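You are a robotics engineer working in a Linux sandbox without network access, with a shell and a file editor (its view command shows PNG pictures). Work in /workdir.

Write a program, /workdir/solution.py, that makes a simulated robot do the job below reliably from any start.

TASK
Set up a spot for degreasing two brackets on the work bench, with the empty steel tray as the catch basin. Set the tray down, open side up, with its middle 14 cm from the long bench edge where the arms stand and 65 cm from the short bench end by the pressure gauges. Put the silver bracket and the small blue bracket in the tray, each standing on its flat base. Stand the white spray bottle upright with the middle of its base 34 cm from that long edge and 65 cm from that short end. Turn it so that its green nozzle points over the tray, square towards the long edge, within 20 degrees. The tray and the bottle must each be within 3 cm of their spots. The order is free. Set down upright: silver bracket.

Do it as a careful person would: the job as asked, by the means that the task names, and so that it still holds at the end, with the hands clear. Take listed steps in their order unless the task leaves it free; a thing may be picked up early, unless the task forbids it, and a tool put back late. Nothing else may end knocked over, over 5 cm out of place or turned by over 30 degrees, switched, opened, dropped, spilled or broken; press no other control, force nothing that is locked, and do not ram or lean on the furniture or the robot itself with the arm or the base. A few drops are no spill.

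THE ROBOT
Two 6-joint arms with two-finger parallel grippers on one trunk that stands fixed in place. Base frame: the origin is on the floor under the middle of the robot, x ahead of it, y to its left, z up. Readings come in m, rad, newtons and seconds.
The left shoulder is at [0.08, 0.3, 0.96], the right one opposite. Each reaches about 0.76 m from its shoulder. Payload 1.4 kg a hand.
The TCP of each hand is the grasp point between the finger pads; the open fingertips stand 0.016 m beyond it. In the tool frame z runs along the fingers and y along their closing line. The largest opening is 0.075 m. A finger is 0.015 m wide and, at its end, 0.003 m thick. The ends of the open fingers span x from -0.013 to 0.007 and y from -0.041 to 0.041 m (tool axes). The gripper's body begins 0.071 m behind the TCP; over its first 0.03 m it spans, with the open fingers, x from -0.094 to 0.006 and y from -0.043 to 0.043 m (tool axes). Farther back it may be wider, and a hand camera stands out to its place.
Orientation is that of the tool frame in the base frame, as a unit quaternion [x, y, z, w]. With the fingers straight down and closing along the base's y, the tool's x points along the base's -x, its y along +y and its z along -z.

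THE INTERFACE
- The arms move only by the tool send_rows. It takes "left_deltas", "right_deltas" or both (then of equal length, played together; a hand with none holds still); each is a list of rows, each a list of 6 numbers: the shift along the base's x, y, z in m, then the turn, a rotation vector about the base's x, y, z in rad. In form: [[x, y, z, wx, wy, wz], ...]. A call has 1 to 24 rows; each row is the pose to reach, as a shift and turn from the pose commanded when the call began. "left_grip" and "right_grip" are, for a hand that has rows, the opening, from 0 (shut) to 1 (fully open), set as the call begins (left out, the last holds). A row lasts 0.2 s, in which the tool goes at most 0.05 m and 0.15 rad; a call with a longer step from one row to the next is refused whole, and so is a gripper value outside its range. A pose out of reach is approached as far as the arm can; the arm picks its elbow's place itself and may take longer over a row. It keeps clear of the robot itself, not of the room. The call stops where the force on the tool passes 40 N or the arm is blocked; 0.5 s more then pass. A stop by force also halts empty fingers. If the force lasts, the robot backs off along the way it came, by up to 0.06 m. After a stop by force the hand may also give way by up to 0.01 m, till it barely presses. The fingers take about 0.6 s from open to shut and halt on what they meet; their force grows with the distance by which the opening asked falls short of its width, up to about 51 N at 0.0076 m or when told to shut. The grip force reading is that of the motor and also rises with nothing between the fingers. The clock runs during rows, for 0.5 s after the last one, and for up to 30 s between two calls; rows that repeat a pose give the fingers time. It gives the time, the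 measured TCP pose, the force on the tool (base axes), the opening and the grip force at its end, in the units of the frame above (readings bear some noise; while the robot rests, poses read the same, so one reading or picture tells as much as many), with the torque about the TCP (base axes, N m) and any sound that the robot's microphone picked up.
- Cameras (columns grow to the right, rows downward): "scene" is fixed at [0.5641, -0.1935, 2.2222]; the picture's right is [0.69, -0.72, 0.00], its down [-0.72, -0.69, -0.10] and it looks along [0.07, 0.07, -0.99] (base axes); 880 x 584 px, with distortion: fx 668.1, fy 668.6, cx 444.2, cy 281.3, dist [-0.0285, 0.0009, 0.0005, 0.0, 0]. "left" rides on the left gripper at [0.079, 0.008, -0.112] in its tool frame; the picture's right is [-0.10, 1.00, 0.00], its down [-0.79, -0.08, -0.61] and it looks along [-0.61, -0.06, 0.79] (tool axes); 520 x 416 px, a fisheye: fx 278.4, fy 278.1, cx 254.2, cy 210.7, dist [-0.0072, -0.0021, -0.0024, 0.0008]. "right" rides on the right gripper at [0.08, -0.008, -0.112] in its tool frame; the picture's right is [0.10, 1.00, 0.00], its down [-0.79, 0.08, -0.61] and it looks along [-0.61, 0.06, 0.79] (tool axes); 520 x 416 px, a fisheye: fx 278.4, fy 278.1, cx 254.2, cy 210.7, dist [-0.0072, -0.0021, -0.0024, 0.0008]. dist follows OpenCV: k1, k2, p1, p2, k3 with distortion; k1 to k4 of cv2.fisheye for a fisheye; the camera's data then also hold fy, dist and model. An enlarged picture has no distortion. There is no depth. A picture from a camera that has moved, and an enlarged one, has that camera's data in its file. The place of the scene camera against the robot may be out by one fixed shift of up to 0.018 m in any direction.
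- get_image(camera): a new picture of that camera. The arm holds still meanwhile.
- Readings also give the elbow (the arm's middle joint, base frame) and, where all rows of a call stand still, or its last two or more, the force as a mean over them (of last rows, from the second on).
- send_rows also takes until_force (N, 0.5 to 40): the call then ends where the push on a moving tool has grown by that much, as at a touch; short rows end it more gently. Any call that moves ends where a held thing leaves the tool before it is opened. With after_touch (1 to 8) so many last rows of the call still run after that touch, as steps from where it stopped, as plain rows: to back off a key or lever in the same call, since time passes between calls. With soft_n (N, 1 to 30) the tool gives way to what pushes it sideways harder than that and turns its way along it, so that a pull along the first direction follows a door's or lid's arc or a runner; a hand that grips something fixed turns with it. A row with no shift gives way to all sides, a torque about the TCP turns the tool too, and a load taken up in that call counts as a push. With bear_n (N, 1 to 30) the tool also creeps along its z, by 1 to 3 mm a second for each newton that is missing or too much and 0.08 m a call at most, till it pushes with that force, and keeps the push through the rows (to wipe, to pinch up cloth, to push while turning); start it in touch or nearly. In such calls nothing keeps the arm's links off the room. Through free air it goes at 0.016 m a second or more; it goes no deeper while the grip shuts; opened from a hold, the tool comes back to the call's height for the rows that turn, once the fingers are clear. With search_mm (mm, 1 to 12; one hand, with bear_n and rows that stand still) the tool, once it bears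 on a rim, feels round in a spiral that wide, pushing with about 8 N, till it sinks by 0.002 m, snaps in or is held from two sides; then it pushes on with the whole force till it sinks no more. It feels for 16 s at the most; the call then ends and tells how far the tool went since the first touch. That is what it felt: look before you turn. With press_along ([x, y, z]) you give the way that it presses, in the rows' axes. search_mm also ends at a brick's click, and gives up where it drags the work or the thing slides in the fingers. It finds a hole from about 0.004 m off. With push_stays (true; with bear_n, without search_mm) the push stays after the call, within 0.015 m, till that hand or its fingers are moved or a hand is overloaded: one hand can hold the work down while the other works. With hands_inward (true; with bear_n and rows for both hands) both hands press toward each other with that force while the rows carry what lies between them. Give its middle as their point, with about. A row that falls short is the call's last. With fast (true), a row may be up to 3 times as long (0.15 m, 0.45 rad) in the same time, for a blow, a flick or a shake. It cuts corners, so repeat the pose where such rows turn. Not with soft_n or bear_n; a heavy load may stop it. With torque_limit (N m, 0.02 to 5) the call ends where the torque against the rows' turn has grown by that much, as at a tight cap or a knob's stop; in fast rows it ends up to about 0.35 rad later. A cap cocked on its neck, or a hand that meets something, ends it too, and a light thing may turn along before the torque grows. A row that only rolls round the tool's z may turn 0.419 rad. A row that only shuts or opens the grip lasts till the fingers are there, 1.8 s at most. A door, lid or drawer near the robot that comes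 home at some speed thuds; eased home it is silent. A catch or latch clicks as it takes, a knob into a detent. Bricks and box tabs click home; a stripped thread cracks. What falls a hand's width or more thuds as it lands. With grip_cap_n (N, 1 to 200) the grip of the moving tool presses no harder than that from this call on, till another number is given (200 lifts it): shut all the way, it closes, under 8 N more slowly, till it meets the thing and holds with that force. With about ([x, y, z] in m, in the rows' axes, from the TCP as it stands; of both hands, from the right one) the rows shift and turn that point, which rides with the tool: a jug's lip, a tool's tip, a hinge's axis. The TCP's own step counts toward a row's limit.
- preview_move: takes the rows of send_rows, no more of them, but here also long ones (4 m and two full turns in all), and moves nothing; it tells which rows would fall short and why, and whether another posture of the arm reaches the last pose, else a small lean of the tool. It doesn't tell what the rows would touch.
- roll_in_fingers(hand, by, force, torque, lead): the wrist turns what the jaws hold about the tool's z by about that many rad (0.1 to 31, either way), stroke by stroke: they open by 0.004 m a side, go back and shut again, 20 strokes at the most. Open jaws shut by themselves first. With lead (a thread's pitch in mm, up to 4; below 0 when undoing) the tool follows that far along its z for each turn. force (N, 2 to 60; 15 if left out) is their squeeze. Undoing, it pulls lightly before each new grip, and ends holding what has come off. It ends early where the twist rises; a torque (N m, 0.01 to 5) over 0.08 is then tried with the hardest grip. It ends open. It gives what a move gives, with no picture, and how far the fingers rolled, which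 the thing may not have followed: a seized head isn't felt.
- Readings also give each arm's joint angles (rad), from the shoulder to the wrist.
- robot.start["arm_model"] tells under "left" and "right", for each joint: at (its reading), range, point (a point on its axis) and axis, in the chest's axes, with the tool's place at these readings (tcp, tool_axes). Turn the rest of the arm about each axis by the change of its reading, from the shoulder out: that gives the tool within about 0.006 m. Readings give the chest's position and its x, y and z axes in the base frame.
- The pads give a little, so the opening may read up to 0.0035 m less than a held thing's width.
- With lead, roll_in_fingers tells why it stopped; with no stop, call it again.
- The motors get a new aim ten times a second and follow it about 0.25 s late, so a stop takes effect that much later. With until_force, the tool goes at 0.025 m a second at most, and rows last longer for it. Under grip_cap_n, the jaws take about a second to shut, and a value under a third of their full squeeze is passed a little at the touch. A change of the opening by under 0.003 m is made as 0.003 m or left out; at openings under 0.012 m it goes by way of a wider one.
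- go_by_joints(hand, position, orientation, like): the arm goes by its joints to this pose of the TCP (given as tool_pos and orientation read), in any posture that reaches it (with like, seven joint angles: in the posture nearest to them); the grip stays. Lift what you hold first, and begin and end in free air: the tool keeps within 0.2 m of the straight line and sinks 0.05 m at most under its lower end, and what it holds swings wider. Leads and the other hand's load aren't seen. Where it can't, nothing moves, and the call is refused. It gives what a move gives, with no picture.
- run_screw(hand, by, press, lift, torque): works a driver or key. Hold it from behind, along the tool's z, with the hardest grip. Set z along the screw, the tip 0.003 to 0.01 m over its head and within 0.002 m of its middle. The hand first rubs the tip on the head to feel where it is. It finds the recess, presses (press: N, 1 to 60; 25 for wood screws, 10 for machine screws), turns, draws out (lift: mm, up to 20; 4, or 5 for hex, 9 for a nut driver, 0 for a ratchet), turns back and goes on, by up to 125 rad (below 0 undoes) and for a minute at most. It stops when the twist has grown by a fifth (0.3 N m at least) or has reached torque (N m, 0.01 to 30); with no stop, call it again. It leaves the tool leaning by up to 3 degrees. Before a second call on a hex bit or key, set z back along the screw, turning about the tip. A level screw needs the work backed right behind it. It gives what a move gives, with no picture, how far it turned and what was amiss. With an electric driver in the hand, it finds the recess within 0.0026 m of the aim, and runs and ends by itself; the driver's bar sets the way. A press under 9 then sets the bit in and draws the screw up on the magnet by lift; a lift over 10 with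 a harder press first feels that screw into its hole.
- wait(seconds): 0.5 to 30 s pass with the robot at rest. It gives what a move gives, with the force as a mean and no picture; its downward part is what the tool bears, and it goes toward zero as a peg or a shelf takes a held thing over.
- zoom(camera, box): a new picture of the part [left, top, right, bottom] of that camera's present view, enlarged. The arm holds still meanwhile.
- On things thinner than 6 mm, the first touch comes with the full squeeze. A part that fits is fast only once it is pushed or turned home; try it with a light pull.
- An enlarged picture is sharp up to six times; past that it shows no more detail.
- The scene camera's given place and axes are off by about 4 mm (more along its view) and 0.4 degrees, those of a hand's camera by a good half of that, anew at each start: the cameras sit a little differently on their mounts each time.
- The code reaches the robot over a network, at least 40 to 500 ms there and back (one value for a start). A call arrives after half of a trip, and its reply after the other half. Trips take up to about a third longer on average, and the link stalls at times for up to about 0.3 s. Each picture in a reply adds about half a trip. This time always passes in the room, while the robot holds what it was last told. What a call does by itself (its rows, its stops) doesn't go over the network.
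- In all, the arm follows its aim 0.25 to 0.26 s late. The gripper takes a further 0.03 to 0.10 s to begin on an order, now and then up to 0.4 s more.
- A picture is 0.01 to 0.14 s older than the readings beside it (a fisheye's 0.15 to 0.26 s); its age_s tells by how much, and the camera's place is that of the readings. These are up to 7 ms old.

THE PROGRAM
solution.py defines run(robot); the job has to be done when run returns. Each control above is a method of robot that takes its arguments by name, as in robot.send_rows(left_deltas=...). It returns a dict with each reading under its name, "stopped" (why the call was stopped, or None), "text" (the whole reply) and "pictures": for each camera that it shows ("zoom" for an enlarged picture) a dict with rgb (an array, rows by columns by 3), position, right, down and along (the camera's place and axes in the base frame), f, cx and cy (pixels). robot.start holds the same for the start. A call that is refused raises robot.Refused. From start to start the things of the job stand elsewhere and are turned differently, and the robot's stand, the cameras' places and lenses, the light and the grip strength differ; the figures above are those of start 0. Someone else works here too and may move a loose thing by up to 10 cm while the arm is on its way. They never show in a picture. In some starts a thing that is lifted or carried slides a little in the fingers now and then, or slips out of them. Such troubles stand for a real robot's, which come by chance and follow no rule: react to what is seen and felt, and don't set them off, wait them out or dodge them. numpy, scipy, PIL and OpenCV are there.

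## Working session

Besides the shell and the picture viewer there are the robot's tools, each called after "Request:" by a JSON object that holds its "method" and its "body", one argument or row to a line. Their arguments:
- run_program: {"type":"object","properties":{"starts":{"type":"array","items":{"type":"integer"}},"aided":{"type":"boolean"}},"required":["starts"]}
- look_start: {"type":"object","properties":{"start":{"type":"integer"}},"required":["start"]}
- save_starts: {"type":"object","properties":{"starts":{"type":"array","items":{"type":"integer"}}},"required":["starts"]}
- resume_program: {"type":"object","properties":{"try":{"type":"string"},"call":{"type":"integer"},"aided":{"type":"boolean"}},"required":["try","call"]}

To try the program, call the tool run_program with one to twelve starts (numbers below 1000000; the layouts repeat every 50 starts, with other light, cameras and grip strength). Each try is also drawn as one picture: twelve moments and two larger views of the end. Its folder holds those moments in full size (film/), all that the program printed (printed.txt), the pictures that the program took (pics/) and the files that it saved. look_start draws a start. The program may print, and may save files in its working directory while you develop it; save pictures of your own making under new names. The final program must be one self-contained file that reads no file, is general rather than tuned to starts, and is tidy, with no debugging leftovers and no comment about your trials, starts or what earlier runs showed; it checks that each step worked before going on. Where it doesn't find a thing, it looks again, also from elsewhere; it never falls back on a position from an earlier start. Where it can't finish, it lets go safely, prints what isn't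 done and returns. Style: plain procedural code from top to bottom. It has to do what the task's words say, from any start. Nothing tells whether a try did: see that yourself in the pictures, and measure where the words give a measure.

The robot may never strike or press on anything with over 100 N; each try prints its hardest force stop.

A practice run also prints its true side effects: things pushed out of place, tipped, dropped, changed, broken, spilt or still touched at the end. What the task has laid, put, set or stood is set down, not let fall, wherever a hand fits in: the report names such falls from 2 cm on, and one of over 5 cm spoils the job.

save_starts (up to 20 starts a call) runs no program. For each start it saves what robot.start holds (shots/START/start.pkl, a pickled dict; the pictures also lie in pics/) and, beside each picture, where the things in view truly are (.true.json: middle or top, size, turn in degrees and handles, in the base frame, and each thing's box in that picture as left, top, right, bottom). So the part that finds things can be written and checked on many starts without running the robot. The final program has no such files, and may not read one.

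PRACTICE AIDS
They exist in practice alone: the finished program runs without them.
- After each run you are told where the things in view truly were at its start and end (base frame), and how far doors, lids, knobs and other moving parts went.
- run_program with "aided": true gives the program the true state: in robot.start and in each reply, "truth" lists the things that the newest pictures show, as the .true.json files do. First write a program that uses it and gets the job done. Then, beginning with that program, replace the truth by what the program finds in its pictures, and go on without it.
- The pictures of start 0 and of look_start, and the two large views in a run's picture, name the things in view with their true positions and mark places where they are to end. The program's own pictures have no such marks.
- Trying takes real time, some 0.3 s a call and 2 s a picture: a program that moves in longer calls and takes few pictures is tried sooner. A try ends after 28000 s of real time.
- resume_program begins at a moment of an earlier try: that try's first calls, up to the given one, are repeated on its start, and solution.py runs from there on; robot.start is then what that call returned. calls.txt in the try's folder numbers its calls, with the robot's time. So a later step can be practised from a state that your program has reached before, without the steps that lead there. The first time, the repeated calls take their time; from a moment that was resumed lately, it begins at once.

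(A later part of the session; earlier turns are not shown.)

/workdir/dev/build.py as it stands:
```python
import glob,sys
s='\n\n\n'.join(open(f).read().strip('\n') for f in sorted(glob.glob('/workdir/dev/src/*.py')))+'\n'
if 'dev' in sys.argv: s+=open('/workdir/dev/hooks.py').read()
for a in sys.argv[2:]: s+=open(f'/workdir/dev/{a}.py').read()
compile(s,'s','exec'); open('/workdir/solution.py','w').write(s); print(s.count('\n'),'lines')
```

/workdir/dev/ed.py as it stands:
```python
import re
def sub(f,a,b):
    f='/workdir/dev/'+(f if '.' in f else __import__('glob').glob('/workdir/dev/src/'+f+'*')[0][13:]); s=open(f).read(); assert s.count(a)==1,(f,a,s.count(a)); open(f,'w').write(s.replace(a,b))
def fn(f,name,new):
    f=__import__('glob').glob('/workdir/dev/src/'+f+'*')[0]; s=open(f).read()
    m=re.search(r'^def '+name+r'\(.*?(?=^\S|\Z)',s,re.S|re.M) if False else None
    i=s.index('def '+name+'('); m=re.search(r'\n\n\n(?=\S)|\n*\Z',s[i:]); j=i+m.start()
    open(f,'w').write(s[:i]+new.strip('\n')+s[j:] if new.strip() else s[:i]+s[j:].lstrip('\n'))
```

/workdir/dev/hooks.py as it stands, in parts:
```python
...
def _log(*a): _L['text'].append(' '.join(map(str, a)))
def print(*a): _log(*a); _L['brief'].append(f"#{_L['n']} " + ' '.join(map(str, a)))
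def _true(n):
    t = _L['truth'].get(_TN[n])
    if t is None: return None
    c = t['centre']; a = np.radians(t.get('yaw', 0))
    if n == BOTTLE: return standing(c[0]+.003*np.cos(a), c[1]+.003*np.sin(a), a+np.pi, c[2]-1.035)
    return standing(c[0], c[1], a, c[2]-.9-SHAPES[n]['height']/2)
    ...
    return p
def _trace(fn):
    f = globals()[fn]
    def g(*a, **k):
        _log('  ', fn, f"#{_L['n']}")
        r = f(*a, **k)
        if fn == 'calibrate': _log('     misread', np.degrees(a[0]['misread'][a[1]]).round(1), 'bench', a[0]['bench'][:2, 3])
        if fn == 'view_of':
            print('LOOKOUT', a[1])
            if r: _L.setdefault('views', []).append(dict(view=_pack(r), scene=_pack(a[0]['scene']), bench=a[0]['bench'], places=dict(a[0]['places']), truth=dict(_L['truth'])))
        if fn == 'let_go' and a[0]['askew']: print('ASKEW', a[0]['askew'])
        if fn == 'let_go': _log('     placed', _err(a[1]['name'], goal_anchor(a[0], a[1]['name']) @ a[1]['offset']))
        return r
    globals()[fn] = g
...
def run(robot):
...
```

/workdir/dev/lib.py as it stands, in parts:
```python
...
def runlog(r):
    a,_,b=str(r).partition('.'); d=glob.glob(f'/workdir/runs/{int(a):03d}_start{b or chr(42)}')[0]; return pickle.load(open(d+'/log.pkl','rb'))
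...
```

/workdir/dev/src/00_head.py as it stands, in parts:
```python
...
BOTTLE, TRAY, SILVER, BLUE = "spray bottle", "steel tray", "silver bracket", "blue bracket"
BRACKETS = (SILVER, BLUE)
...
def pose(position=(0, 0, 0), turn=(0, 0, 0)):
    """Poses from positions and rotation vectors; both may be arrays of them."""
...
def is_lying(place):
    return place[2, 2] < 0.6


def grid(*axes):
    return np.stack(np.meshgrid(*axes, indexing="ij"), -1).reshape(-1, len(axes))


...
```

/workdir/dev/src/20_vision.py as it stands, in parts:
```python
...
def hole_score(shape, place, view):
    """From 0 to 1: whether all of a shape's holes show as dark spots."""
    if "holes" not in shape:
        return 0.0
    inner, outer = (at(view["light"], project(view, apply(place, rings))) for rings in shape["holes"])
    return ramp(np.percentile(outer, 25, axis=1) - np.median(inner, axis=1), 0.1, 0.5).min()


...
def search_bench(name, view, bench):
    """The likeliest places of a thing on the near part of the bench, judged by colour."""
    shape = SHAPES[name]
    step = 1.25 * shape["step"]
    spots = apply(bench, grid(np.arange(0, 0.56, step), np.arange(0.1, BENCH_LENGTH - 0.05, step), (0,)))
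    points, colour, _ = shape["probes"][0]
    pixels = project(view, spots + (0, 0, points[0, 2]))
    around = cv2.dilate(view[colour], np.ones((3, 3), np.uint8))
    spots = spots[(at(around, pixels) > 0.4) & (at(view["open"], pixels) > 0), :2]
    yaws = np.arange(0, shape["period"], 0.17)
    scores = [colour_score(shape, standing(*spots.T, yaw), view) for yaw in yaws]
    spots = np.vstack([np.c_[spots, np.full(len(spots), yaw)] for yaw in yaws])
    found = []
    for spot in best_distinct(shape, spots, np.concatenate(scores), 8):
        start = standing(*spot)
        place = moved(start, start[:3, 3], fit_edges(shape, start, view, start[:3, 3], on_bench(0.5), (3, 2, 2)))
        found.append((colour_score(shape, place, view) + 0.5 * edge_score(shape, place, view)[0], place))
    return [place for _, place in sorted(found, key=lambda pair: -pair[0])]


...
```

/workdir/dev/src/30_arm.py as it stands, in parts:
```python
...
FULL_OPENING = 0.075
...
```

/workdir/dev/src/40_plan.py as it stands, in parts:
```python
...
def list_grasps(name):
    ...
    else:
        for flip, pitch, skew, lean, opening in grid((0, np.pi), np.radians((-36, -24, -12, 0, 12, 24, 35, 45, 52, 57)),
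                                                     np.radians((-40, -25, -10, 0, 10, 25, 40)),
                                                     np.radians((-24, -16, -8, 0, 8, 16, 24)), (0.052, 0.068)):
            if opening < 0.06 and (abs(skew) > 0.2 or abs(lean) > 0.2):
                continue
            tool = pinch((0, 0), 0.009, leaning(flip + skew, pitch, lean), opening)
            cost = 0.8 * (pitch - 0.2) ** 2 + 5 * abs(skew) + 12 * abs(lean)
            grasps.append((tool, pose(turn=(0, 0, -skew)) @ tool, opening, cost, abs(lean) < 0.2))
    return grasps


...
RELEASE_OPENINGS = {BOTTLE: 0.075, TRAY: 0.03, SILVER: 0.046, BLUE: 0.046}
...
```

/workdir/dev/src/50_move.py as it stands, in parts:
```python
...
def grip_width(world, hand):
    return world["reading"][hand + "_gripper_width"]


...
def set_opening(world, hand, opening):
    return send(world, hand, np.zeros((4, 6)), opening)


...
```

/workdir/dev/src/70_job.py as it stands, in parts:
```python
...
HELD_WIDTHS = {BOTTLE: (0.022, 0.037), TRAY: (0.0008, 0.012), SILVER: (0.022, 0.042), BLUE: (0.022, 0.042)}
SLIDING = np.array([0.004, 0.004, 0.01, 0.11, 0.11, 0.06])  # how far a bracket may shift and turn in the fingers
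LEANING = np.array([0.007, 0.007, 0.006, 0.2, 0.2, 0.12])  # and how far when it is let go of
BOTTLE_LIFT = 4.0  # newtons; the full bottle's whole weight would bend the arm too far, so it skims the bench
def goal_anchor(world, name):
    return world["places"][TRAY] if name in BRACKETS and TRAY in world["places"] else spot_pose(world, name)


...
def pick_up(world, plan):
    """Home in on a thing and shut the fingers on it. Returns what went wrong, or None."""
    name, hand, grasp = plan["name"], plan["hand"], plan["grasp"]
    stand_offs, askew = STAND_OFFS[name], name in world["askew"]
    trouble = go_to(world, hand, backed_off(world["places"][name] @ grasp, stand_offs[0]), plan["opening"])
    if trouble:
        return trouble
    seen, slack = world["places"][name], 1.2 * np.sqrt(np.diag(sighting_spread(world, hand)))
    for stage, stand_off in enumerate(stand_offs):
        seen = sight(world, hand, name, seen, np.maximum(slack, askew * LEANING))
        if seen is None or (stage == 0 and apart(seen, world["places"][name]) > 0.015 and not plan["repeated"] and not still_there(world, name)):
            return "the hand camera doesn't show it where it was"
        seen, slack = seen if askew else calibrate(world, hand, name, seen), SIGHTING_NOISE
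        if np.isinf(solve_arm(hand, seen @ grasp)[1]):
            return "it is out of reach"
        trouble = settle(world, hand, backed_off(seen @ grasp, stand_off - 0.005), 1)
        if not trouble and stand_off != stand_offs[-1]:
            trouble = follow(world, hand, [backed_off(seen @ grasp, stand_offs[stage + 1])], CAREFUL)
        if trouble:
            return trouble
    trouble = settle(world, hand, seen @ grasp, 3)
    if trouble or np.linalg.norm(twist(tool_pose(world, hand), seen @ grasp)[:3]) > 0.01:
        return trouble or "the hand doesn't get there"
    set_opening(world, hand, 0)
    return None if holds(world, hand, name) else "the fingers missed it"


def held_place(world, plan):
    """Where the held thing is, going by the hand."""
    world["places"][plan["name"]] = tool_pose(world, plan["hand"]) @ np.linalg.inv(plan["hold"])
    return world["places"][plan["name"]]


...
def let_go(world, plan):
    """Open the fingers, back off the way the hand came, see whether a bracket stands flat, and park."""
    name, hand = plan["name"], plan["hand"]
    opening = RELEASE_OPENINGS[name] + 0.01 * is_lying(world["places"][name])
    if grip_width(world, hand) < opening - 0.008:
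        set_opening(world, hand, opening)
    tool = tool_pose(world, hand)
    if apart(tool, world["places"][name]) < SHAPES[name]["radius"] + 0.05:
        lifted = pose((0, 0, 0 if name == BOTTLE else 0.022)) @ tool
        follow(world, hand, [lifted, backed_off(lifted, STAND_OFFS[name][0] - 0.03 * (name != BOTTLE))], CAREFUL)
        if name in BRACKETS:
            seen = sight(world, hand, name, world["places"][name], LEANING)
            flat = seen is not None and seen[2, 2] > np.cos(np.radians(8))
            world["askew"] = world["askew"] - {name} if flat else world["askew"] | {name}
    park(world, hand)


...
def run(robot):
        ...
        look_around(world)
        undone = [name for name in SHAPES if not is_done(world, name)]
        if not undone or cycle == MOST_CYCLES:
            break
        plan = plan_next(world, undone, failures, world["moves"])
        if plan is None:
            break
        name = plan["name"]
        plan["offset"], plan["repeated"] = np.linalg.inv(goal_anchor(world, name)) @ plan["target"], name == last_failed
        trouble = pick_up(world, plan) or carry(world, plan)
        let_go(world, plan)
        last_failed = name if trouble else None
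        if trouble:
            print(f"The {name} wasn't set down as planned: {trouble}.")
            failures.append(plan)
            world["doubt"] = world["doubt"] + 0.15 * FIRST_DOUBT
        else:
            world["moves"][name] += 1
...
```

```bash
cd /workdir; cat > dev/lg.sh <<'E'
#!/bin/bash
# lg.sh run.start from to [all]
f=$(printf "/workdir/runs/%03d_start%s/log.txt" ${1%.*} ${1#*.})
awk -v a=$2 -v b=$3 '{ if (match($0,/#[0-9]+/)) n=substr($0,RSTART+1,RLENGTH-1)+0; if (n>=a && n<=b) print }' $f | { [ -n "$4" ] && cat || grep -v "^      #"; } | sed 's/  */ /g; s/\[ /[/g' | cut -c1-170
E
chmod +x dev/lg.sh; dev/lg.sh 16.33 52 98 all
```

```text
 fit15 #52 zoom silver q0.75 at [0.428 0.276 0.9 ] d[0 0 0] tilt[-0. -0.] err [3 10 0] 1deg 1.1s
blue b r rel c14 p57 h16
PLAN g5.7 to [0.441 -0.411] 30 4.8s
 pick_up #52
 #53 t111.1 r n10 d[230. 118. -9.] -> [471. -305. 1090.] F[-6.1, 2.0, -5.8] w0.0685 
 #54 t113.9 r n10 d[94. 294. -117.] -> [568. -10. 973.] F[-8.1, -4.0, -0.5] w0.0685 
 fit16 #55 hand blue b q0.79 at [0.591 0.075 0.9 ] d[-3 6 0] tilt[-0.2 -0.1] err [-1 17 0] 1deg 0.5s
 calibrate #55
 misread [-0.2 0.3 -0.4 1. -1.7 1.2] bench [0.385 -0.882]
 #56 t116.2 r n2 d[-0. 6. -3.] -> [567. -6. 974.] F[0.1, -1.0, 0.1] w0.0685 
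 #57 t117.9 r n4 d[12. 33. -26.] -> [579. 29. 947.] F[-6.6, -3.8, -1.2] w0.0685 
 fit17 #58 hand blue b q0.74 at [0.593 0.074 0.902] d[0 1 2] tilt[-0.3 -0.5] err [1 16 2] 1deg 0.4s
 calibrate #58
 misread [0. 0.2 -0.3 1. -1.6 1.1] bench [0.386 -0.882]
 #59 t120.1 r n2 d[3. 4. -0.] -> [584. 32. 949.] F[-5.8, -3.4, -0.2] w0.0685 
 #60 t121.5 r n3 d[5. 16. -12.] -> [588. 48. 938.] F[4.6, 1.7, 1.5] w0.0685 
 #61 t123.2 r n3 d[6. 16. -13.] -> [593. 64. 924.] F[-13.1, -7.4, -1.0] w0.0685 
 #62 t125.2 r n4 d[0. 0. 0.] -> [593. 65. 926.] F[-3.8, -2.0, 0.5] w0.0397 
 TRUE #62 small blue bracket [0.593, 0.058, 0.919] yaw-67.0 tilt1 foot0.9 moved [1. 0. 0.] 0.0
 carry #62
 #63 t126.7 r n3 d[-0. 0. 14.] -> [592. 63. 932.] F[-2.9, -1.7, -1.4] w0.0397 
 TRUE #63 small blue bracket [0.591, 0.057, 0.924] yaw-68.0 tilt1 foot0.905 moved [-2. -1. 5.] -1.0
 #64 t127.9 r n2 d[2. 2. 9.] -> [593. 65. 937.] F[-7.6, -4.2, -1.7] w0.0397 
 TRUE #64 small blue bracket [0.592, 0.058, 0.93] yaw-68.0 tilt1 foot0.91 moved [1. 1. 6.] 0.0
 #65 t129.2 r n2 d[0. 1. 3.] -> [594. 65. 940.] F[-3.5, -3.0, -3.3] w0.0397 
 TRUE #65 small blue bracket [0.594, 0.059, 0.932] yaw-68.0 tilt1 foot0.912 moved [2. 1. 2.] 0.0
 fit18 #66 hand blue b q0.47 at [0.595 0.071 0.916] d[1 -2 1] tilt[0.6 3.4] err [1 12 3] -40deg 0.5s
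 #67 t132.0 r n5 d[-18. -57. 1.] -> [575. 13. 934.] F[6.4, 2.8, 0.4] w0.0397 
 TRUE #67 small blue bracket [0.572, 0.01, 0.927] yaw-72.0 tilt1 foot0.908 moved [-22. -49. -5.] -4.0
 fit19 #68 hand blue b q0.47 at [0.575 0.02 0.91 ] d[-1 -1 1] tilt[4.6 3.4] err [3 10 2] -39deg 0.4s
 #69 t134.8 r n5 d[-19. -62. 5.] -> [555. -48. 941.] F[5.6, 2.6, -1.0] w0.0397 
 TRUE #69 small blue bracket [0.551, -0.05, 0.936] yaw-77.0 tilt2 foot0.916 moved [-21. -60. 9.] -5.0
 fit20 #70 hand blue b q0.50 at [0.558 -0.041 0.917] d[2 -1 1] tilt[-2.6 -3.7] err [7 9 0] -43deg 0.4s
 #71 t137.7 r n5 d[-17. -58. -1.] -> [539. -108. 941.] F[3.6, 0.5, -1.4] w0.0397 
 TRUE #71 small blue bracket [0.535, -0.111, 0.936] yaw-83.0 tilt2 foot0.916 moved [-16. -61. 0.] -6.0
 fit21 #72 hand blue b q0.52 at [0.543 -0.102 0.918] d[2 -1 2] tilt[0.4 5.3] err [8 9 1] -42deg 0.4s
 #73 t140.4 r n4 d[-19. -55. -0.] -> [520. -163. 942.] F[7.0, 1.1, -0.7] w0.0397 
 TRUE #73 small blue bracket [0.517, -0.166, 0.938] yaw-88.0 tilt2 foot0.919 moved [-18. -55. 2.] -5.0
 fit22 #74 hand blue b q0.51 at [0.524 -0.156 0.92 ] d[1 0 2] tilt[2.8 2.3] err [7 10 0] -40deg 0.3s
 #75 t142.8 r n4 d[-19. -57. -2.] -> [503. -220. 943.] F[5.1, 1.1, -0.7] w0.0397 
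 TRUE #75 small blue bracket [0.499, -0.222, 0.94] yaw-93.0 tilt2 foot0.92 moved [-18. -56. 1.] -5.0
 fit23 #76 hand blue b q0.51 at [0.508 -0.215 0.919] d[2 -2 2] tilt[2.1 4.4] err [9 7 -2] -41deg 0.4s
 #77 t145.4 r n4 d[-20. -56. -2.] -> [484. -276. 942.] F[1.3, 1.8, -1.1] w0.0397 
 TRUE #77 small blue bracket [0.481, -0.278, 0.94] yaw-98.0 tilt3 foot0.92 moved [-18. -56. 0.] -5.0
 fit24 #78 hand blue b q0.53 at [0.49 -0.271 0.919] d[2 -1 2] tilt[1.4 3. ] err [9 7 -2] -42deg 0.4s
 #79 t148.1 r n5 d[-20. -57. -2.] -> [463. -333. 942.] F[3.1, -0.8, -1.0] w0.0397 
 TRUE #79 small blue bracket [0.46, -0.335, 0.94] yaw-103.0 tilt2 foot0.92 moved [-21. -57. 0.] -5.0
 fit25 #80 hand blue b q0.47 at [0.467 -0.327 0.918] d[-1 0 2] tilt[4.1 -0.1] err [7 8 -3] -39deg 0.4s
 #81 t150.6 r n4 d[-13. -42. -1.] -> [448. -374. 938.] F[1.2, 0.3, -2.9] w0.0397 
 TRUE #81 small blue bracket [0.444, -0.376, 0.936] yaw-107.0 tilt2 foot0.916 moved [-16. -41. -4.] -4.0
 fit26 #82 hand blue b q0.51 at [0.454 -0.369 0.921] d[2 -1 8] tilt[7.1 5. ] err [10 7 4] -40deg 0.3s
 allow_for #82
 #83 t153.0 r n4 d[-13. -43. -5.] -> [435. -416. 938.] F[-1.8, 1.4, -1.1] w0.0397 
 TRUE #83 small blue bracket [0.432, -0.419, 0.936] yaw-111.0 tilt3 foot0.917 moved [-12. -43. 0.] -4.0
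 set_down #83
 #84 t154.3 r n2 d[-1. -0. -11.] -> [436. -417. 930.] F[0.7, -1.1, 1.8] w0.0397 
 TRUE #84 small blue bracket [0.432, -0.42, 0.928] yaw-111.0 tilt2 foot0.908 moved [0. -1. -8.] 0.0
 #85 t155.6 r n2 d[-1. 1. -2.] -> [433. -416. 925.] F[1.3, 0.2, 0.6] w0.0394 
 TRUE #85 small blue bracket [0.43, -0.418, 0.923] yaw-111.0 tilt2 foot0.904 moved [-2. 2. -5.] 0.0
 #86 t156.8 r n2 d[1. -1. -5.] -> [436. -417. 922.] F[0.1, -1.0, 1.9] w0.0394 
 TRUE #86 small blue bracket [0.432, -0.42, 0.92] yaw-111.0 tilt2 foot0.9 moved [2. -2. -3.] 0.0
 #87 t158.0 r n2 d[-1. 0. -5.] -> [438. -417. 921.] F[0.6, -0.2, 1.1] w0.0394 
 TRUE #87 small blue bracket [0.435, -0.419, 0.92] yaw-110.0 tilt4 foot0.9 moved [3. 1. 0.] 1.0
 #88 t159.3 r n2 d[-4. 0. -5.] -> [438. -417. 921.] F[-1.5, 2.8, 0.5] w0.0394 
 #89 t160.6 r n2 d[6. -1. 9.] -> [438. -417. 922.] F[0.5, 1.4, -0.4] w0.0394 
 let_go #89
 #90 t162.2 r n4 d[-21. -9. 36.] -> [414. -426. 948.] F[-0.3, 1.9, -3.5] w0.0394 
 TRUE #90 small blue bracket [0.411, -0.428, 0.946] yaw-111.0 tilt2 foot0.926 moved [-24. -9. 26.] -1.0
 #91 t163.6 r n3 d[-23. -12. 27.] -> [391. -438. 973.] F[1.3, 1.9, -3.0] w0.0394 
 TRUE #91 small blue bracket [0.388, -0.441, 0.971] yaw-111.0 tilt4 foot0.951 moved [-23. -13. 25.] 0.0
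 fit27 #92 hand blue b q0.10 at [0.45 -0.413 0.912] d[4 0 12] tilt[-6.9 -9.1] err [62 28 -40] -41deg 0.3s
 #93 t167.7 r n12 d[-151. 24. 122.] -> [244. -416. 1104.] F[-0.9, -1.5, -2.1] w0.0394 ['heard: thud, thud']
SOUND ['heard: thud, thud']
 TRUE #93 small blue bracket [0.163, -0.118, 0.065] yaw-68.0 tilt0 foot0.046 moved [-225. 323. -906.] 43.0
ASKEW {'blue bracket'}
 placed err [279 -294 854] -82deg
 survey #93
 fit28 #95 zoom spray q0.70 at [0.729 -0.232 0.9 ] d[0 0 0] tilt[-0. -0.] err [3 10 0] 0deg 0.5s
 fit29 #96 zoom steel q0.77 at [0.643 0.283 0.9 ] d[0 0 0] tilt[-0. 0.] err [4 9 0] 0deg 0.6s
 fit30 #97 zoom blue b q0.08 at [0.422 -0.429 0.9 ] d[-24 -16 0] tilt[-0. -0.] err [259 -311 854] 68deg 0.6s
 fit31 #97 zoom blue b q0.07 at [0.427 -0.416 0.914] d[-19 -3 0] tilt[-56.2 11. ] err [264 -298 868] -33deg 0.6s
 fit32 #98 zoom blue b q0.16 at [0.688 0.202 0.904] d[23 -26 0] tilt[0. 0.] err [525 320 858] 69deg 0.8s
 fit33 #98 zoom blue b q0.20 at [0.695 0.23 0.918] d[30 2 0] tilt[57.3 -0. ] err [532 348 872] -22deg 0.8s
```

```bash
cd /workdir; dev/lg.sh 16.33 352 506 | awk '/fit/{split($0,a," q"); if (a[2]+0>0.5) print; next} {print}' | head -40; cd dev; python - <<'E'
from lib import *
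import collections
for s in (8,20,25,30,11,33):
    L=runlog(f'16.{s}'); o=collections.defaultdict(list)
    for i,f in enumerate(L['fits']):
        if f['kind']!='hand' or f['name'] is None: continue
        sl=f['args'][1]; d=((f['place']-f['guess'])[:3,3]*1000).round().astype(int)
        if sl[3]==.11: o['hold'].append(f"{f['q']:.2f}:{int(np.linalg.norm(d))}")
        elif sl[3]==.2: o['rel'].append(f"{f['name'][0]}{f['q']:.2f}:{d}:{np.degrees(np.arccos(f['place'][2,2])):.0f}")
        elif f['name']==TRAY and sl[0]==1.3*.005: o['tray'].append(f"{i}:{f['q']:.2f}:{d}")
    print(s,*[k+' '+' '.join(v) for k,v in o.items()],sep='\n   ')
E
```

```text
ASKEW {'blue bracket'}
 placed err [8 3 0] 2deg
 survey #352
 fit190 #354 zoom spray q0.70 at [0.729 -0.236 0.9 ] d[0 0 0] tilt[-0. -0.] err [3 6 0] 0deg 0.5s
 fit191 #355 zoom steel q0.86 at [0.525 -0.238 0.9 ] d[0 0 0] tilt[0. -0.] err [6 6 0] -0deg 0.4s
 fit202 #361 zoom blue b q0.65 at [0.522 -0.19 0.904] d[-24 -8 0] tilt[0. 0.] err [359 -72 858] 36deg 0.8s
 fit204 #362 zoom blue b q0.65 at [0.522 -0.191 0.904] d[20 -8 0] tilt[-0. -0.] err [359 -73 858] 36deg 0.6s
 fit208 #364 zoom silver q0.54 at [0.818 0.048 0.9 ] d[2 -1 0] tilt[-0. -0.] err [301 245 -4] -58deg 0.7s
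 view_of #370
LOOKOUT left
 view_of #382
LOOKOUT right
 fit234 #389 zoom silver q0.60 at [0.838 0.023 0.9 ] d[-1 -1 0] tilt[0. 0.] err [321 220 -4] 36deg 0.7s
 fit236 #390 zoom silver q0.57 at [0.815 0.044 0.9 ] d[-1 0 0] tilt[-0. 0.] err [298 241 -4] -58deg 0.6s
 fit252 #398 zoom silver q0.51 at [0.501 -0.158 0.904] d[-2 25 0] tilt[-0. 0.] err [-16 39 0] 32deg 0.6s
 view_of #400
LOOKOUT left
 view_of #417
LOOKOUT right
 fit276 #423 zoom silver q0.57 at [0.818 0.05 0.9 ] d[4 1 0] tilt[-0. -0.] err [301 247 -4] -57deg 0.6s
 fit280 #425 zoom silver q0.55 at [0.817 0.049 0.9 ] d[-19 20 0] tilt[-0. -0.] err [300 246 -4] -58deg 0.6s
blue b r FIN c1 p24 h16
PLAN g0.0 to [0.525 -0.194] 180 0.2s
 pick_up #426
 fit282 #428 hand blue b q0.72 at [0.522 -0.194 0.903] d[0 -4 -1] tilt[0. -1.4] err [359 -76 857] 38deg 0.4s
 let_go #431
 fit284 #434 hand blue b q0.73 at [0.521 -0.195 0.903] d[-1 -4 -1] tilt[0.5 -0.4] err [358 -77 857] 37deg 0.4s
 placed err [362 -76 858] 68deg
The blue bracket wasn't set down as planned: the hand camera doesn't show it where it was.
 survey #435
 fit285 #437 zoom spray q0.71 at [0.73 -0.236 0.9 ] d[0 0 0] tilt[0. -0.] err [4 6 0] 0deg 0.5s
 fit286 #438 zoom steel q0.86 at [0.525 -0.238 0.9 ] d[0 0 0] tilt[0. -0.] err [6 6 0] -0deg 0.6s
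 fit287 #439 zoom blue b q0.66 at [0.522 -0.19 0.904] d[0 0 0] tilt[-0. -0.] err [359 -72 858] 36deg 0.9s
 fit290 #441 zoom silver q0.55 at [0.818 0.048 0.9 ] d[2 -1 0] tilt[0. 0.] err [301 245 -4] -58deg 0.9s
 view_of #447
LOOKOUT left
 fit306 #455 zoom silver q0.56 at [0.828 0.055 0.9 ] d[-22 21 0] tilt[-0. -0.] err [311 252 -4] -57deg 0.5s
 fit307 #455 zoom silver q0.53 at [0.832 0.019 0.914] d[-18 -15 0] tilt[-3.1 57.2] err [315 216 10] 35deg 0.7s
 fit310 #457 zoom silver q0.58 at [0.828 0.055 0.9 ] d[-1 -1 0] tilt[-0. -0.] err [311 252 -4] -57deg 0.7s
 view_of #463
8
   hold 0.79:2 0.78:3 0.78:3 0.77:3 0.66:2 0.67:2 0.68:2 0.66:2 0.68:1 0.69:1 0.68:6 0.71:5 0.70:5 0.72:4 0.81:1 0.79:21 0.79:1 0.78:0 0.78:1 0.77:0 0.77:1 0.75:0 0.74:1 0.79:14 0.82:10 0.81:2 0.82:1
   rel s0.82:[-1 -2 -1]:2 b0.85:[0 0 2]:1 s0.74:[-2  0  0]:1 b0.84:[-1  1 -5]:2
   tray 59:0.63:[4 3 1] 71:0.64:[ 1 -1 -6]
20
   hold 0.75:2 0.74:1 0.90:19 0.92:2 0.91:3 0.90:4 0.90:1 0.91:1 0.87:2 0.88:3 0.83:3 0.84:3 0.90:3 0.60:6 0.59:7 0.65:3 0.60:2 0.65:3 0.66:3 0.64:3 0.72:3 0.70:3
   rel b0.87:[-1 -3 -6]:2 b0.88:[ 0  1 -4]:1 s0.68:[ 5  2 -3]:1
   tray 47:0.62:[-2 -1 -3] 64:0.55:[ 0 -2 -4]
25
   hold 0.77:1 0.91:2 0.81:2 0.89:2 0.74:1 0.74:1 0.75:1 0.74:0 0.76:1 0.75:1 0.75:1 0.75:1 0.68:1 0.76:2 0.74:1 0.76:2 0.76:3 0.74:4 0.84:1 0.70:1 0.71:1
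   rel b0.89:[-4  0 -5]:1 b0.86:[-1 -1 -4]:2 s0.77:[ 1 -1  3]:1
   tray 52:0.65:[ -3 -10  -5] 69:0.48:[9 2 9]
30
   hold 0.83:3 0.84:3 0.84:2 0.83:2 0.84:3 0.84:2 0.85:3 0.85:2 0.67:6 0.70:1 0.66:1 0.66:0 0.69:1 0.70:3
   tray 34:0.64:[ 5 -8 -4] 48:0.52:[10  2  5]
   rel s0.82:[ 1  3 -4]:1 b0.86:[ 0 -2  1]:2
11
   hold 0.83:1 0.84:1 0.85:1 0.81:1 0.83:1 0.83:1 0.85:1 0.85:2 0.70:3 0.68:3 0.65:3 0.73:3 0.72:3 0.70:3
   tray 29:0.64:[ -1 -10  -3] 43:0.56:[ 0 -6 -2]
   rel s0.84:[-2 -1 -4]:2 b0.87:[ 2  0 -3]:2
33
   hold 0.47:2 0.47:1 0.50:2 0.52:3 0.51:2 0.51:3 0.53:3 0.47:2 0.51:8 0.61:1 0.61:1 0.63:1 0.59:1 0.62:1 0.59:1 0.58:1 0.62:1 0.60:1
   rel b0.10:[ 4  0 12]:11 s0.49:[ 1 -3  3]:1 b0.72:[ 0 -4 -1]:1 b0.44:[ 2 -1 -1]:2 b0.73:[-1 -4 -1]:1
   tray 188:0.60:[ 0 -6  5]
```

```bash
cd /workdir/dev; cat > e4.py <<'E'
from ed import *
sub('70','''    opening = RELEASE_OPENINGS[name] + 0.01 * is_lying(world["places"][name])
    if grip_width(world, hand) < opening - 0.008:
        set_opening(world, hand, opening)
''','''    opening = min(max(RELEASE_OPENINGS[name], grip_width(world, hand) + 0.018), FULL_OPENING)
    for _ in range(3):
        if plan["shut"] and grip_width(world, hand) < opening - 0.004:
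            set_opening(world, hand, opening)
''')
sub('70','''    set_opening(world, hand, 0)
''','''    plan["shut"] = True
    set_opening(world, hand, 0)
''')
sub('70','''        plan["offset"], plan["repeated"] = np.linalg.inv(goal_anchor(world, name)) @ plan["target"], name == last_failed
''','''        plan.update(offset=np.linalg.inv(goal_anchor(world, name)) @ plan["target"], repeated=name == last_failed, shut=False)
''')
sub('40','''grasps.append((tool, pose(turn=(0, 0, -skew)) @ tool, opening, cost, abs(lean) < 0.2))''','''turned = skew if abs(skew) < 0.5 else 0.0
            grasps.append((tool, pose(turn=(0, 0, -turned)) @ tool, opening, cost, abs(lean) < 0.2))''')
sub('70','0.11, 0.11, 0.06])','0.11, 0.11, 0.22])')
sub('70','0.2, 0.2, 0.12])','0.2, 0.2, 0.25])')
sub('20','''    if "holes" not in shape:''','''    if shape["probes"][0][1] != "pale" or "holes" not in shape:''')
sub('20','''    """From 0 to 1: whether all of a shape's holes show as dark spots."""''','''    """From 0 to 1: whether all holes of a pale shape show as dark spots."""''')
sub('20','grid(np.arange(0, 0.56, step),','grid(np.arange(0, 0.4 if name in BRACKETS else 0.56, step),')
sub('hooks.py','''        r = f(*a, **k)
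''','''        if fn == 'take_aim': e0 = _aim(*a)
        r = f(*a, **k)
        if fn == 'take_aim': _log('     AIM', a[1]['name'][:4], e0, '->', _aim(*a))
''')
sub('hooks.py','''def _trace(fn):''','''def _aim(w, p):
    n = p['name']; ref = TRAY if n in BRACKETS else BLUE
    if _true(n) is None or ref not in w['places']: return ''
    return (((held_place(w, p) - w['places'][ref]) - (_true(n) - _true(ref)))[:3, 3]*1000).round().astype(int)
def _trace(fn):''')
E
python e4.py; python build.py dev
```

```text
1661 lines
```

Request:
{"method": "run_program", "body": {
  "starts": [33,12,13,14,15,16,17,18],
  "aided": true
}}

```text
start 33: the program ran to its end; ended at 416 s after 262 calls; force stops 0; side effects: none; picture: runs/017_start33/film.png
truly, at the start (base frame, m): steel parts tray middle [0.639, 0.274, 0.911], turned -90.0 degrees; work bench front top [0.51, -0.08, 0.9], turned -90.0 degrees; plain bracket middle [0.425, 0.266, 0.919], turned 154.0 degrees; parts tray top [0.639, 0.274, 0.903], turned -90.0 degrees; small blue bracket middle [0.592, 0.058, 0.919], turned -67.0 degrees; spray bottle middle [0.494, -0.002, 1.035], turned 50.0 degrees; work bench top [0.9, -0.43, 0.9], turned -90.0 degrees; hose offcut middle [0.627, 0.48, 0.905], turned -90.0 degrees; spray bottle trigger middle [0.471, -0.03, 1.125], turned to -0.0 degrees (shut 0.0, open 20.0)
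truly, at the end (base frame, m): steel parts tray middle [0.521, -0.248, 0.911], turned -104.0 degrees; work bench front top [0.51, -0.08, 0.9], turned -90.0 degrees; plain bracket middle [0.53, -0.199, 0.923], turned 166.0 degrees; parts tray top [0.521, -0.248, 0.903], turned -104.0 degrees; small blue bracket middle [0.51, -0.286, 0.923], turned 165.0 degrees; spray bottle middle [0.721, -0.243, 1.035], turned 1.0 degrees; work bench top [0.9, -0.43, 0.9], turned -90.0 degrees; hose offcut middle [0.627, 0.48, 0.905], turned -90.0 degrees
truly, parts that move: spray bottle trigger turns from 0 (shut) to 20 (open) degrees: -0 at the start, -0 to -0 on the way, -0 at the end; air vent button slides from 0 (shut) to 3 (open) mm: -0 at the start, -0 to -0 on the way, -0 at the end; air start button slides from 0 (shut) to 3 (open) mm: -0 at the start, -0 to -0 on the way, -0 at the end; lift platen slides from 0 (shut) to 100 (open) mm: 100 at the start, 100 to 100 on the way, 100 at the end; pusher slides from 0 (shut) to 112 (open) mm: 0 at the start, 0 to 0 on the way, 0 at the end; clamp jaw slides from 0 (shut) to 58 (open) mm: 0 at the start, 0 to 0 on the way, 0 at the end; lift lever turns from -25 (shut) to 25 (open) degrees: 25 at the start, 25 to 25 on the way, 25 at the end; lift speed knob turns from 0 (shut) to 180 (open) degrees: 90 at the start, 90 to 90 on the way, 90 at the end
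#13 LOOKOUT right | #20 spot [1. 6.] | #20 spray  r FIN c0 p100 h0 | #51 blue b r rel c14 p57 h16 | #100 steel  l FIN c8 p54 h16 | #139 blue b r FIN c1 p24 h42 | #176 silver l FIN c5 p57 h42 | #217 ASKEW {'silver bracket'} | #229 silver r FIN c2 p35 h16 | #262 The job is done. | #262 OK T2 B8 1deg

start 12: the program ran to its end; ended at 291 s after 225 calls; force stops 0; side effects: none; picture: runs/017_start12/film.png
truly, at the start (base frame, m): steel parts tray middle [0.598, 0.346, 0.911], turned -90.0 degrees; work bench front top [0.51, -0.03, 0.9], turned -90.0 degrees; plain bracket middle [0.469, 0.31, 0.919], turned 128.0 degrees; parts tray top [0.598, 0.346, 0.903], turned -90.0 degrees; small blue bracket middle [0.496, 0.209, 0.919], turned -105.0 degrees; spray bottle middle [0.536, 0.012, 1.035], turned 50.0 degrees; work bench top [0.9, -0.38, 0.9], turned -90.0 degrees; hose offcut middle [0.594, 0.53, 0.905], turned -90.0 degrees; spray bottle trigger middle [0.513, -0.016, 1.125], turned to -0.0 degrees (shut 0.0, open 20.0)
truly, at the end (base frame, m): steel parts tray middle [0.524, -0.195, 0.911], turned -89.0 degrees; work bench front top [0.51, -0.03, 0.9], turned -90.0 degrees; plain bracket middle [0.527, -0.137, 0.923], turned 149.0 degrees; parts tray top [0.524, -0.195, 0.903], turned -89.0 degrees; small blue bracket middle [0.52, -0.235, 0.923], turned 180.0 degrees; spray bottle middle [0.725, -0.201, 1.035], turned 2.0 degrees; work bench top [0.9, -0.38, 0.9], turned -90.0 degrees; hose offcut middle [0.594, 0.53, 0.905], turned -90.0 degrees
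truly, parts that move: spray bottle trigger turns from 0 (shut) to 20 (open) degrees: -0 at the start, -0 to -0 on the way, -0 at the end; air vent button slides from 0 (shut) to 3 (open) mm: -0 at the start, -0 to -0 on the way, -0 at the end; air start button slides from 0 (shut) to 3 (open) mm: -0 at the start, -0 to -0 on the way, -0 at the end; lift platen slides from 0 (shut) to 100 (open) mm: 100 at the start, 100 to 100 on the way, 100 at the end; pusher slides from 0 (shut) to 112 (open) mm: 0 at the start, 0 to 0 on the way, 0 at the end; clamp jaw slides from 0 (shut) to 58 (open) mm: 0 at the start, 0 to 0 on the way, 0 at the end
#8 spot [-0.  8.] | #8 spray  r FIN c0 p100 h0 | #41 steel  l FIN c4 p50 h42 | #84 silver l FIN c4 p52 h42 | #138 blue b l rel c8 p-12 h16 | #180 blue b r FIN c2 p24 h42 | #225 The job is done. | #225 OK T6 B8 2deg

start 13: the program ran to its end; ended at 298 s after 219 calls; force stops 0; side effects: none; picture: runs/017_start13/film.png
truly, at the start (base frame, m): steel parts tray middle [0.673, 0.144, 0.911], turned -90.0 degrees; work bench front top [0.51, -0.08, 0.9], turned -90.0 degrees; plain bracket middle [0.427, 0.309, 0.919], turned -127.0 degrees; parts tray top [0.673, 0.144, 0.903], turned -90.0 degrees; small blue bracket middle [0.429, 0.119, 0.919], turned 18.0 degrees; spray bottle middle [0.463, -0.02, 1.035], turned 50.0 degrees; work bench top [0.9, -0.43, 0.9], turned -90.0 degrees; hose offcut middle [0.608, 0.48, 0.905], turned -90.0 degrees
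truly, at the end (base frame, m): steel parts tray middle [0.523, -0.246, 0.911], turned -89.0 degrees; work bench front top [0.51, -0.08, 0.9], turned -90.0 degrees; plain bracket middle [0.521, -0.199, 0.923], turned -179.0 degrees; parts tray top [0.523, -0.246, 0.903], turned -89.0 degrees; small blue bracket middle [0.524, -0.286, 0.923], turned 0.0 degrees; spray bottle middle [0.722, -0.256, 1.035], turned 2.0 degrees; work bench top [0.9, -0.43, 0.9], turned -90.0 degrees; hose offcut middle [0.608, 0.48, 0.905], turned -90.0 degrees
truly, parts that move: spray bottle trigger turns from 0 (shut) to 20 (open) degrees: -0 at the start, -0 to -0 on the way, -0 at the end; air vent button slides from 0 (shut) to 3 (open) mm: -0 at the start, -0 to -0 on the way, -0 at the end; air start button slides from 0 (shut) to 3 (open) mm: -0 at the start, -0 to -0 on the way, -0 at the end; lift platen slides from 0 (shut) to 100 (open) mm: 100 at the start, 100 to 100 on the way, 100 at the end; pusher slides from 0 (shut) to 112 (open) mm: 0 at the start, 0 to 0 on the way, 0 at the end; clamp jaw slides from 0 (shut) to 58 (open) mm: 0 at the start, 0 to 0 on the way, 0 at the end
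#8 spot [-1.  7.] | #8 spray  r FIN c0 p100 h0 | #42 steel  l FIN c6 p54 h16 | #78 blue b r FIN c1 p45 h42 | #125 silver l FIN c6 p57 h42 | #168 ASKEW {'silver bracket'} | #180 silver r FIN c3 p35 h42 | #219 The job is done. | #219 OK T5 B8 2deg

start 14: the program ran to its end; ended at 331 s after 269 calls; force stops 0; side effects: none; picture: runs/017_start14/film.png
truly, at the start (base frame, m): steel parts tray middle [0.703, 0.239, 0.911], turned -90.0 degrees; work bench front top [0.51, -0.08, 0.9], turned -90.0 degrees; plain bracket middle [0.513, 0.193, 0.919], turned 0.0 degrees; parts tray top [0.703, 0.239, 0.903], turned -90.0 degrees; small blue bracket middle [0.548, 0.254, 0.919], turned 149.0 degrees; spray bottle middle [0.579, -0.02, 1.035], turned 50.0 degrees; work bench top [0.9, -0.43, 0.9], turned -90.0 degrees; hose offcut middle [0.638, 0.48, 0.905], turned -90.0 degrees
truly, at the end (base frame, m): steel parts tray middle [0.519, -0.257, 0.911], turned -151.0 degrees; work bench front top [0.51, -0.08, 0.9], turned -90.0 degrees; plain bracket middle [0.484, -0.276, 0.923], turned -30.0 degrees; parts tray top [0.519, -0.257, 0.903], turned -151.0 degrees; small blue bracket middle [0.559, -0.232, 0.923], turned 151.0 degrees; spray bottle middle [0.719, -0.256, 1.035], turned 3.0 degrees; work bench top [0.9, -0.43, 0.9], turned -90.0 degrees; hose offcut middle [0.638, 0.48, 0.905], turned -90.0 degrees
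truly, parts that move: air vent button slides from 0 (shut) to 3 (open) mm: -0 at the start, -0 to -0 on the way, -0 at the end; air start button slides from 0 (shut) to 3 (open) mm: -0 at the start, -0 to -0 on the way, -0 at the end; lift platen slides from 0 (shut) to 100 (open) mm: 100 at the start, 100 to 100 on the way, 100 at the end; spray bottle trigger turns from 0 (shut) to 20 (open) degrees: -0 at the start, -0 to -0 on the way, -0 at the end; pusher slides from 0 (shut) to 112 (open) mm: 0 at the start, 0 to 0 on the way, 0 at the end; clamp jaw slides from 0 (shut) to 58 (open) mm: 0 at the start, 0 to 0 on the way, 0 at the end; lift lever turns from -25 (shut) to 25 (open) degrees: 25 at the start, 25 to 25 on the way, 25 at the end
#8 spot [4. 4.] | #8 spray  r FIN c0 p100 h0 | #41 steel  l FIN c9 p54 h42 | #48 The steel tray wasn't set down as planned: the hand camera doesn't show it where it was. | #54 silver r rel c12 p57 h16 | #106 steel  l FIN c19 p57 h75 | #149 silver r FIN c1 p24 h42 | #186 blue b l rel c6 p35 h16 | #230 blue b r FIN c1 p35 h42 | #269 The job is done. | #269 OK T7 B6 3deg

start 15: the program ran to its end; ended at 315 s after 220 calls; force stops 0; side effects: none; picture: runs/017_start15/film.png
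truly, at the start (base frame, m): steel parts tray middle [0.682, 0.295, 0.911], turned -90.0 degrees; work bench front top [0.46, 0.07, 0.9], turned -90.0 degrees; plain bracket middle [0.411, 0.486, 0.919], turned -120.0 degrees; parts tray top [0.682, 0.295, 0.903], turned -90.0 degrees; small blue bracket middle [0.462, 0.376, 0.919], turned 17.0 degrees; spray bottle middle [0.399, 0.172, 1.035], turned 50.0 degrees; work bench top [0.85, -0.28, 0.9], turned -90.0 degrees; spray bottle trigger middle [0.376, 0.144, 1.125], turned to -0.0 degrees (shut 0.0, open 20.0); sponge middle [0.64, -0.55, 0.916]; hose offcut middle [0.573, 0.63, 0.905], turned -90.0 degrees
truly, at the end (base frame, m): steel parts tray middle [0.469, -0.095, 0.911], turned -90.0 degrees; work bench front top [0.46, 0.07, 0.9], turned -90.0 degrees; plain bracket middle [0.467, -0.051, 0.923], turned 179.0 degrees; parts tray top [0.469, -0.095, 0.903], turned -90.0 degrees; small blue bracket middle [0.463, -0.139, 0.923], turned -30.0 degrees; spray bottle middle [0.669, -0.104, 1.035], turned 0.0 degrees; work bench top [0.85, -0.28, 0.9], turned -90.0 degrees; hose offcut middle [0.573, 0.63, 0.905], turned -90.0 degrees
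truly, parts that move: spray bottle trigger turns from 0 (shut) to 20 (open) degrees: -0 at the start, -0 to -0 on the way, -0 at the end; air vent button slides from 0 (shut) to 3 (open) mm: -0 at the start, -0 to -0 on the way, -0 at the end; air start button slides from 0 (shut) to 3 (open) mm: -0 at the start, -0 to -0 on the way, -0 at the end; lift platen slides from 0 (shut) to 100 (open) mm: 100 at the start, 100 to 100 on the way, 100 at the end; pusher slides from 0 (shut) to 112 (open) mm: 0 at the start, 0 to 0 on the way, 0 at the end; lift lever turns from -25 (shut) to 25 (open) degrees: 25 at the start, 25 to 25 on the way, 25 at the end; clamp jaw slides from 0 (shut) to 58 (open) mm: 0 at the start, 0 to 0 on the way, 0 at the end
#11 spot [-4.  6.] | #11 spray  r FIN c0 p100 h0 | #49 spray  r FIN c0 p100 h0 | #79 steel  l FIN c3 p50 h16 | #84 The steel tray wasn't set down as planned: the hand camera doesn't show it where it was. | #90 steel  l FIN c3 p44 h16 | #125 blue b l FIN c1 p45 h42 | #172 silver l FIN c1 p35 h42 | #220 The job is done. | #220 OK T5 B4 0deg

start 16: the program ran to its end; ended at 222 s after 170 calls; force stops 0; side effects: none; picture: runs/017_start16/film.png
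truly, at the start (base frame, m): steel parts tray middle [0.641, 0.189, 0.911], turned -90.0 degrees; work bench front top [0.46, -0.03, 0.9], turned -90.0 degrees; plain bracket middle [0.371, 0.183, 0.919], turned 57.0 degrees; parts tray top [0.641, 0.189, 0.903], turned -90.0 degrees; small blue bracket middle [0.401, 0.268, 0.919], turned 45.0 degrees; spray bottle middle [0.568, 0.007, 1.035], turned 50.0 degrees; work bench top [0.85, -0.38, 0.9], turned -90.0 degrees; hose offcut middle [0.566, 0.53, 0.905], turned -90.0 degrees; spray bottle trigger middle [0.545, -0.021, 1.125], turned to -0.0 degrees (shut 0.0, open 20.0)
truly, at the end (base frame, m): steel parts tray middle [0.467, -0.192, 0.911], turned -90.0 degrees; work bench front top [0.46, -0.03, 0.9], turned -90.0 degrees; plain bracket middle [0.467, -0.232, 0.923], turned 0.0 degrees; parts tray top [0.467, -0.192, 0.903], turned -90.0 degrees; small blue bracket middle [0.472, -0.134, 0.923], turned -32.0 degrees; spray bottle middle [0.67, -0.201, 1.035], turned 2.0 degrees; work bench top [0.85, -0.38, 0.9], turned -90.0 degrees; hose offcut middle [0.566, 0.53, 0.905], turned -90.0 degrees; spray bottle trigger middle [0.633, -0.202, 1.125], turned to -0.0 degrees (shut 0.0, open 20.0)
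truly, parts that move: spray bottle trigger turns from 0 (shut) to 20 (open) degrees: -0 at the start, -0 to -0 on the way, -0 at the end; air vent button slides from 0 (shut) to 3 (open) mm: -0 at the start, -0 to -0 on the way, -0 at the end; air start button slides from 0 (shut) to 3 (open) mm: -0 at the start, -0 to -0 on the way, -0 at the end; lift platen slides from 0 (shut) to 100 (open) mm: 100 at the start, 100 to 100 on the way, 100 at the end; pusher slides from 0 (shut) to 112 (open) mm: 0 at the start, 0 to 0 on the way, 0 at the end; lift lever turns from -25 (shut) to 25 (open) degrees: 25 at the start, 25 to 25 on the way, 25 at the end
#8 spot [-2.  6.] | #8 spray  r FIN c0 p100 h0 | #39 steel  l FIN c2 p44 h16 | #77 silver r FIN c1 p45 h42 | #122 blue b l FIN c2 p45 h42 | #170 The job is done. | #170 OK T9 B3 2deg

start 17: the program ran to its end; ended at 334 s after 280 calls; force stops 0; side effects: none; picture: runs/017_start17/film.png
truly, at the start (base frame, m): steel parts tray middle [0.705, 0.284, 0.911], turned -90.0 degrees; work bench front top [0.61, -0.08, 0.9], turned -90.0 degrees; plain bracket middle [0.499, 0.329, 0.919], turned -68.0 degrees; parts tray top [0.705, 0.284, 0.903], turned -90.0 degrees; small blue bracket middle [0.587, 0.135, 0.919], turned -82.0 degrees; spray bottle middle [0.63, -0.035, 1.035], turned 50.0 degrees; work bench top [1.0, -0.43, 0.9], turned -90.0 degrees; hose offcut middle [0.736, 0.48, 0.905], turned -90.0 degrees
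truly, at the end (base frame, m): steel parts tray middle [0.62, -0.245, 0.911], turned -89.0 degrees; work bench front top [0.61, -0.08, 0.9], turned -90.0 degrees; plain bracket middle [0.622, -0.197, 0.923], turned 1.0 degrees; parts tray top [0.62, -0.245, 0.903], turned -89.0 degrees; small blue bracket middle [0.619, -0.287, 0.923], turned -180.0 degrees; spray bottle middle [0.822, -0.25, 1.035], turned 3.0 degrees; work bench top [1.0, -0.43, 0.9], turned -90.0 degrees
truly, parts that move: air vent button slides from 0 (shut) to 3 (open) mm: -0 at the start, -0 to -0 on the way, -0 at the end; air start button slides from 0 (shut) to 3 (open) mm: -0 at the start, -0 to -0 on the way, -0 at the end; lift platen slides from 0 (shut) to 100 (open) mm: 100 at the start, 100 to 100 on the way, 100 at the end; spray bottle trigger turns from 0 (shut) to 20 (open) degrees: -0 at the start, -0 to -0 on the way, -0 at the end; pusher slides from 0 (shut) to 112 (open) mm: 0 at the start, 0 to 0 on the way, 0 at the end; clamp jaw slides from 0 (shut) to 58 (open) mm: 0 at the start, 0 to 0 on the way, 0 at the end; line gauge needle turns from 0 (shut) to 270 (open) degrees: -0 at the start, -0 to -0 on the way, -0 at the end
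#8 spot [-2.  6.] | #8 spray  r FIN c2 p106 h0 | #39 blue b r rel c15 p57 h16 | #90 steel  l rel c10 p50 h16 | #127 steel  r FIN c2 p35 h16 | #159 blue b r FIN c1 p35 h42 | #196 silver l rel c7 p45 h16 | #242 silver r FIN c2 p45 h42 | #280 The job is done. | #280 OK T5 B5 3deg

start 18: the program ran to its end; ended at 560 s after 418 calls; force stops 0; side effects: none; picture: runs/017_start18/film.png
truly, at the start (base frame, m): steel parts tray middle [0.649, 0.218, 0.911], turned -90.0 degrees; work bench front top [0.46, -0.13, 0.9], turned -90.0 degrees; plain bracket middle [0.456, 0.259, 0.919], turned -157.0 degrees; parts tray top [0.649, 0.218, 0.903], turned -90.0 degrees; small blue bracket middle [0.533, 0.074, 0.919], turned -89.0 degrees; spray bottle middle [0.537, -0.042, 1.035], turned 50.0 degrees; work bench top [0.85, -0.48, 0.9], turned -90.0 degrees; hose offcut middle [0.586, 0.43, 0.905], turned -90.0 degrees; spray bottle trigger middle [0.514, -0.07, 1.125], turned to -0.0 degrees (shut 0.0, open 20.0)
truly, at the end (base frame, m): steel parts tray middle [0.474, -0.299, 0.911], turned -104.0 degrees; work bench front top [0.46, -0.13, 0.9], turned -90.0 degrees; plain bracket middle [0.467, -0.343, 0.923], turned 166.0 degrees; parts tray top [0.474, -0.299, 0.903], turned -104.0 degrees; small blue bracket middle [0.486, -0.252, 0.923], turned 169.0 degrees; spray bottle middle [0.675, -0.298, 1.035], turned 0.0 degrees; work bench top [0.85, -0.48, 0.9], turned -90.0 degrees; spray bottle trigger middle [0.639, -0.297, 1.125], turned to -0.0 degrees (shut 0.0, open 20.0); hose offcut middle [0.586, 0.43, 0.905], turned -90.0 degrees
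truly, parts that move: spray bottle trigger turns from 0 (shut) to 20 (open) degrees: -0 at the start, -0 to -0 on the way, -0 at the end; air vent button slides from 0 (shut) to 3 (open) mm: -0 at the start, -0 to -0 on the way, -0 at the end; air start button slides from 0 (shut) to 3 (open) mm: -0 at the start, -0 to -0 on the way, -0 at the end; lift platen slides from 0 (shut) to 100 (open) mm: 100 at the start, 100 to 100 on the way, 100 at the end; pusher slides from 0 (shut) to 112 (open) mm: 0 at the start, 0 to 0 on the way, 0 at the end; clamp jaw slides from 0 (shut) to 58 (open) mm: 0 at the start, 0 to 0 on the way, 0 at the end; lift lever turns from -25 (shut) to 25 (open) degrees: 25 at the start, 25 to 25 on the way, 25 at the end; lift speed knob turns from 0 (shut) to 180 (open) degrees: 90 at the start, 90 to 90 on the way, 90 at the end
#8 spot [-1.  7.] | #8 spray  r FIN c0 p100 h0 | #36 The spray bottle wasn't set down as planned: stopped in row 3 (right hand): the arm was blocked; the commanded pose is now the measured one. | #41 spray  r FIN c0 p94 h0 | #62 The spray bottle wasn't set down as planned: stopped in row 6 (right hand): the arm was blocked; the commanded pose is now the measured one. | #67 spray  r FIN c0 p106 h0 | #88 The spray bottle wasn't set down as planned: stopped in row 3 (right hand): the arm was blocked; the commanded pose is now the measured one. | #93 spray  r FIN c1 p88 h0 | #122 silver r rel c11 p57 h16 | #178 steel  l FIN c9 p54 h42 | #216 silver r FIN c1 p24 h42 | #247 ASKEW {'silver bracket'} | #252 silver r FIN c1 p24 h16 | #261 ASKEW {'silver bracket'} | #261 The silver bracket wasn't set down as planned: the hand camera doesn't show it where it was. | #271 silver r FIN c1 p24 h42 | #302 ASKEW {'silver bracket'} |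 #307 silver r FIN c1 p24 h16 | #336 ASKEW {'silver bracket'} | #341 silver r FIN c0 p24 h16 | #373 blue b r FIN c3 p52 h42 | #418 The job is done. | #418 OK T4 B8 0deg
```

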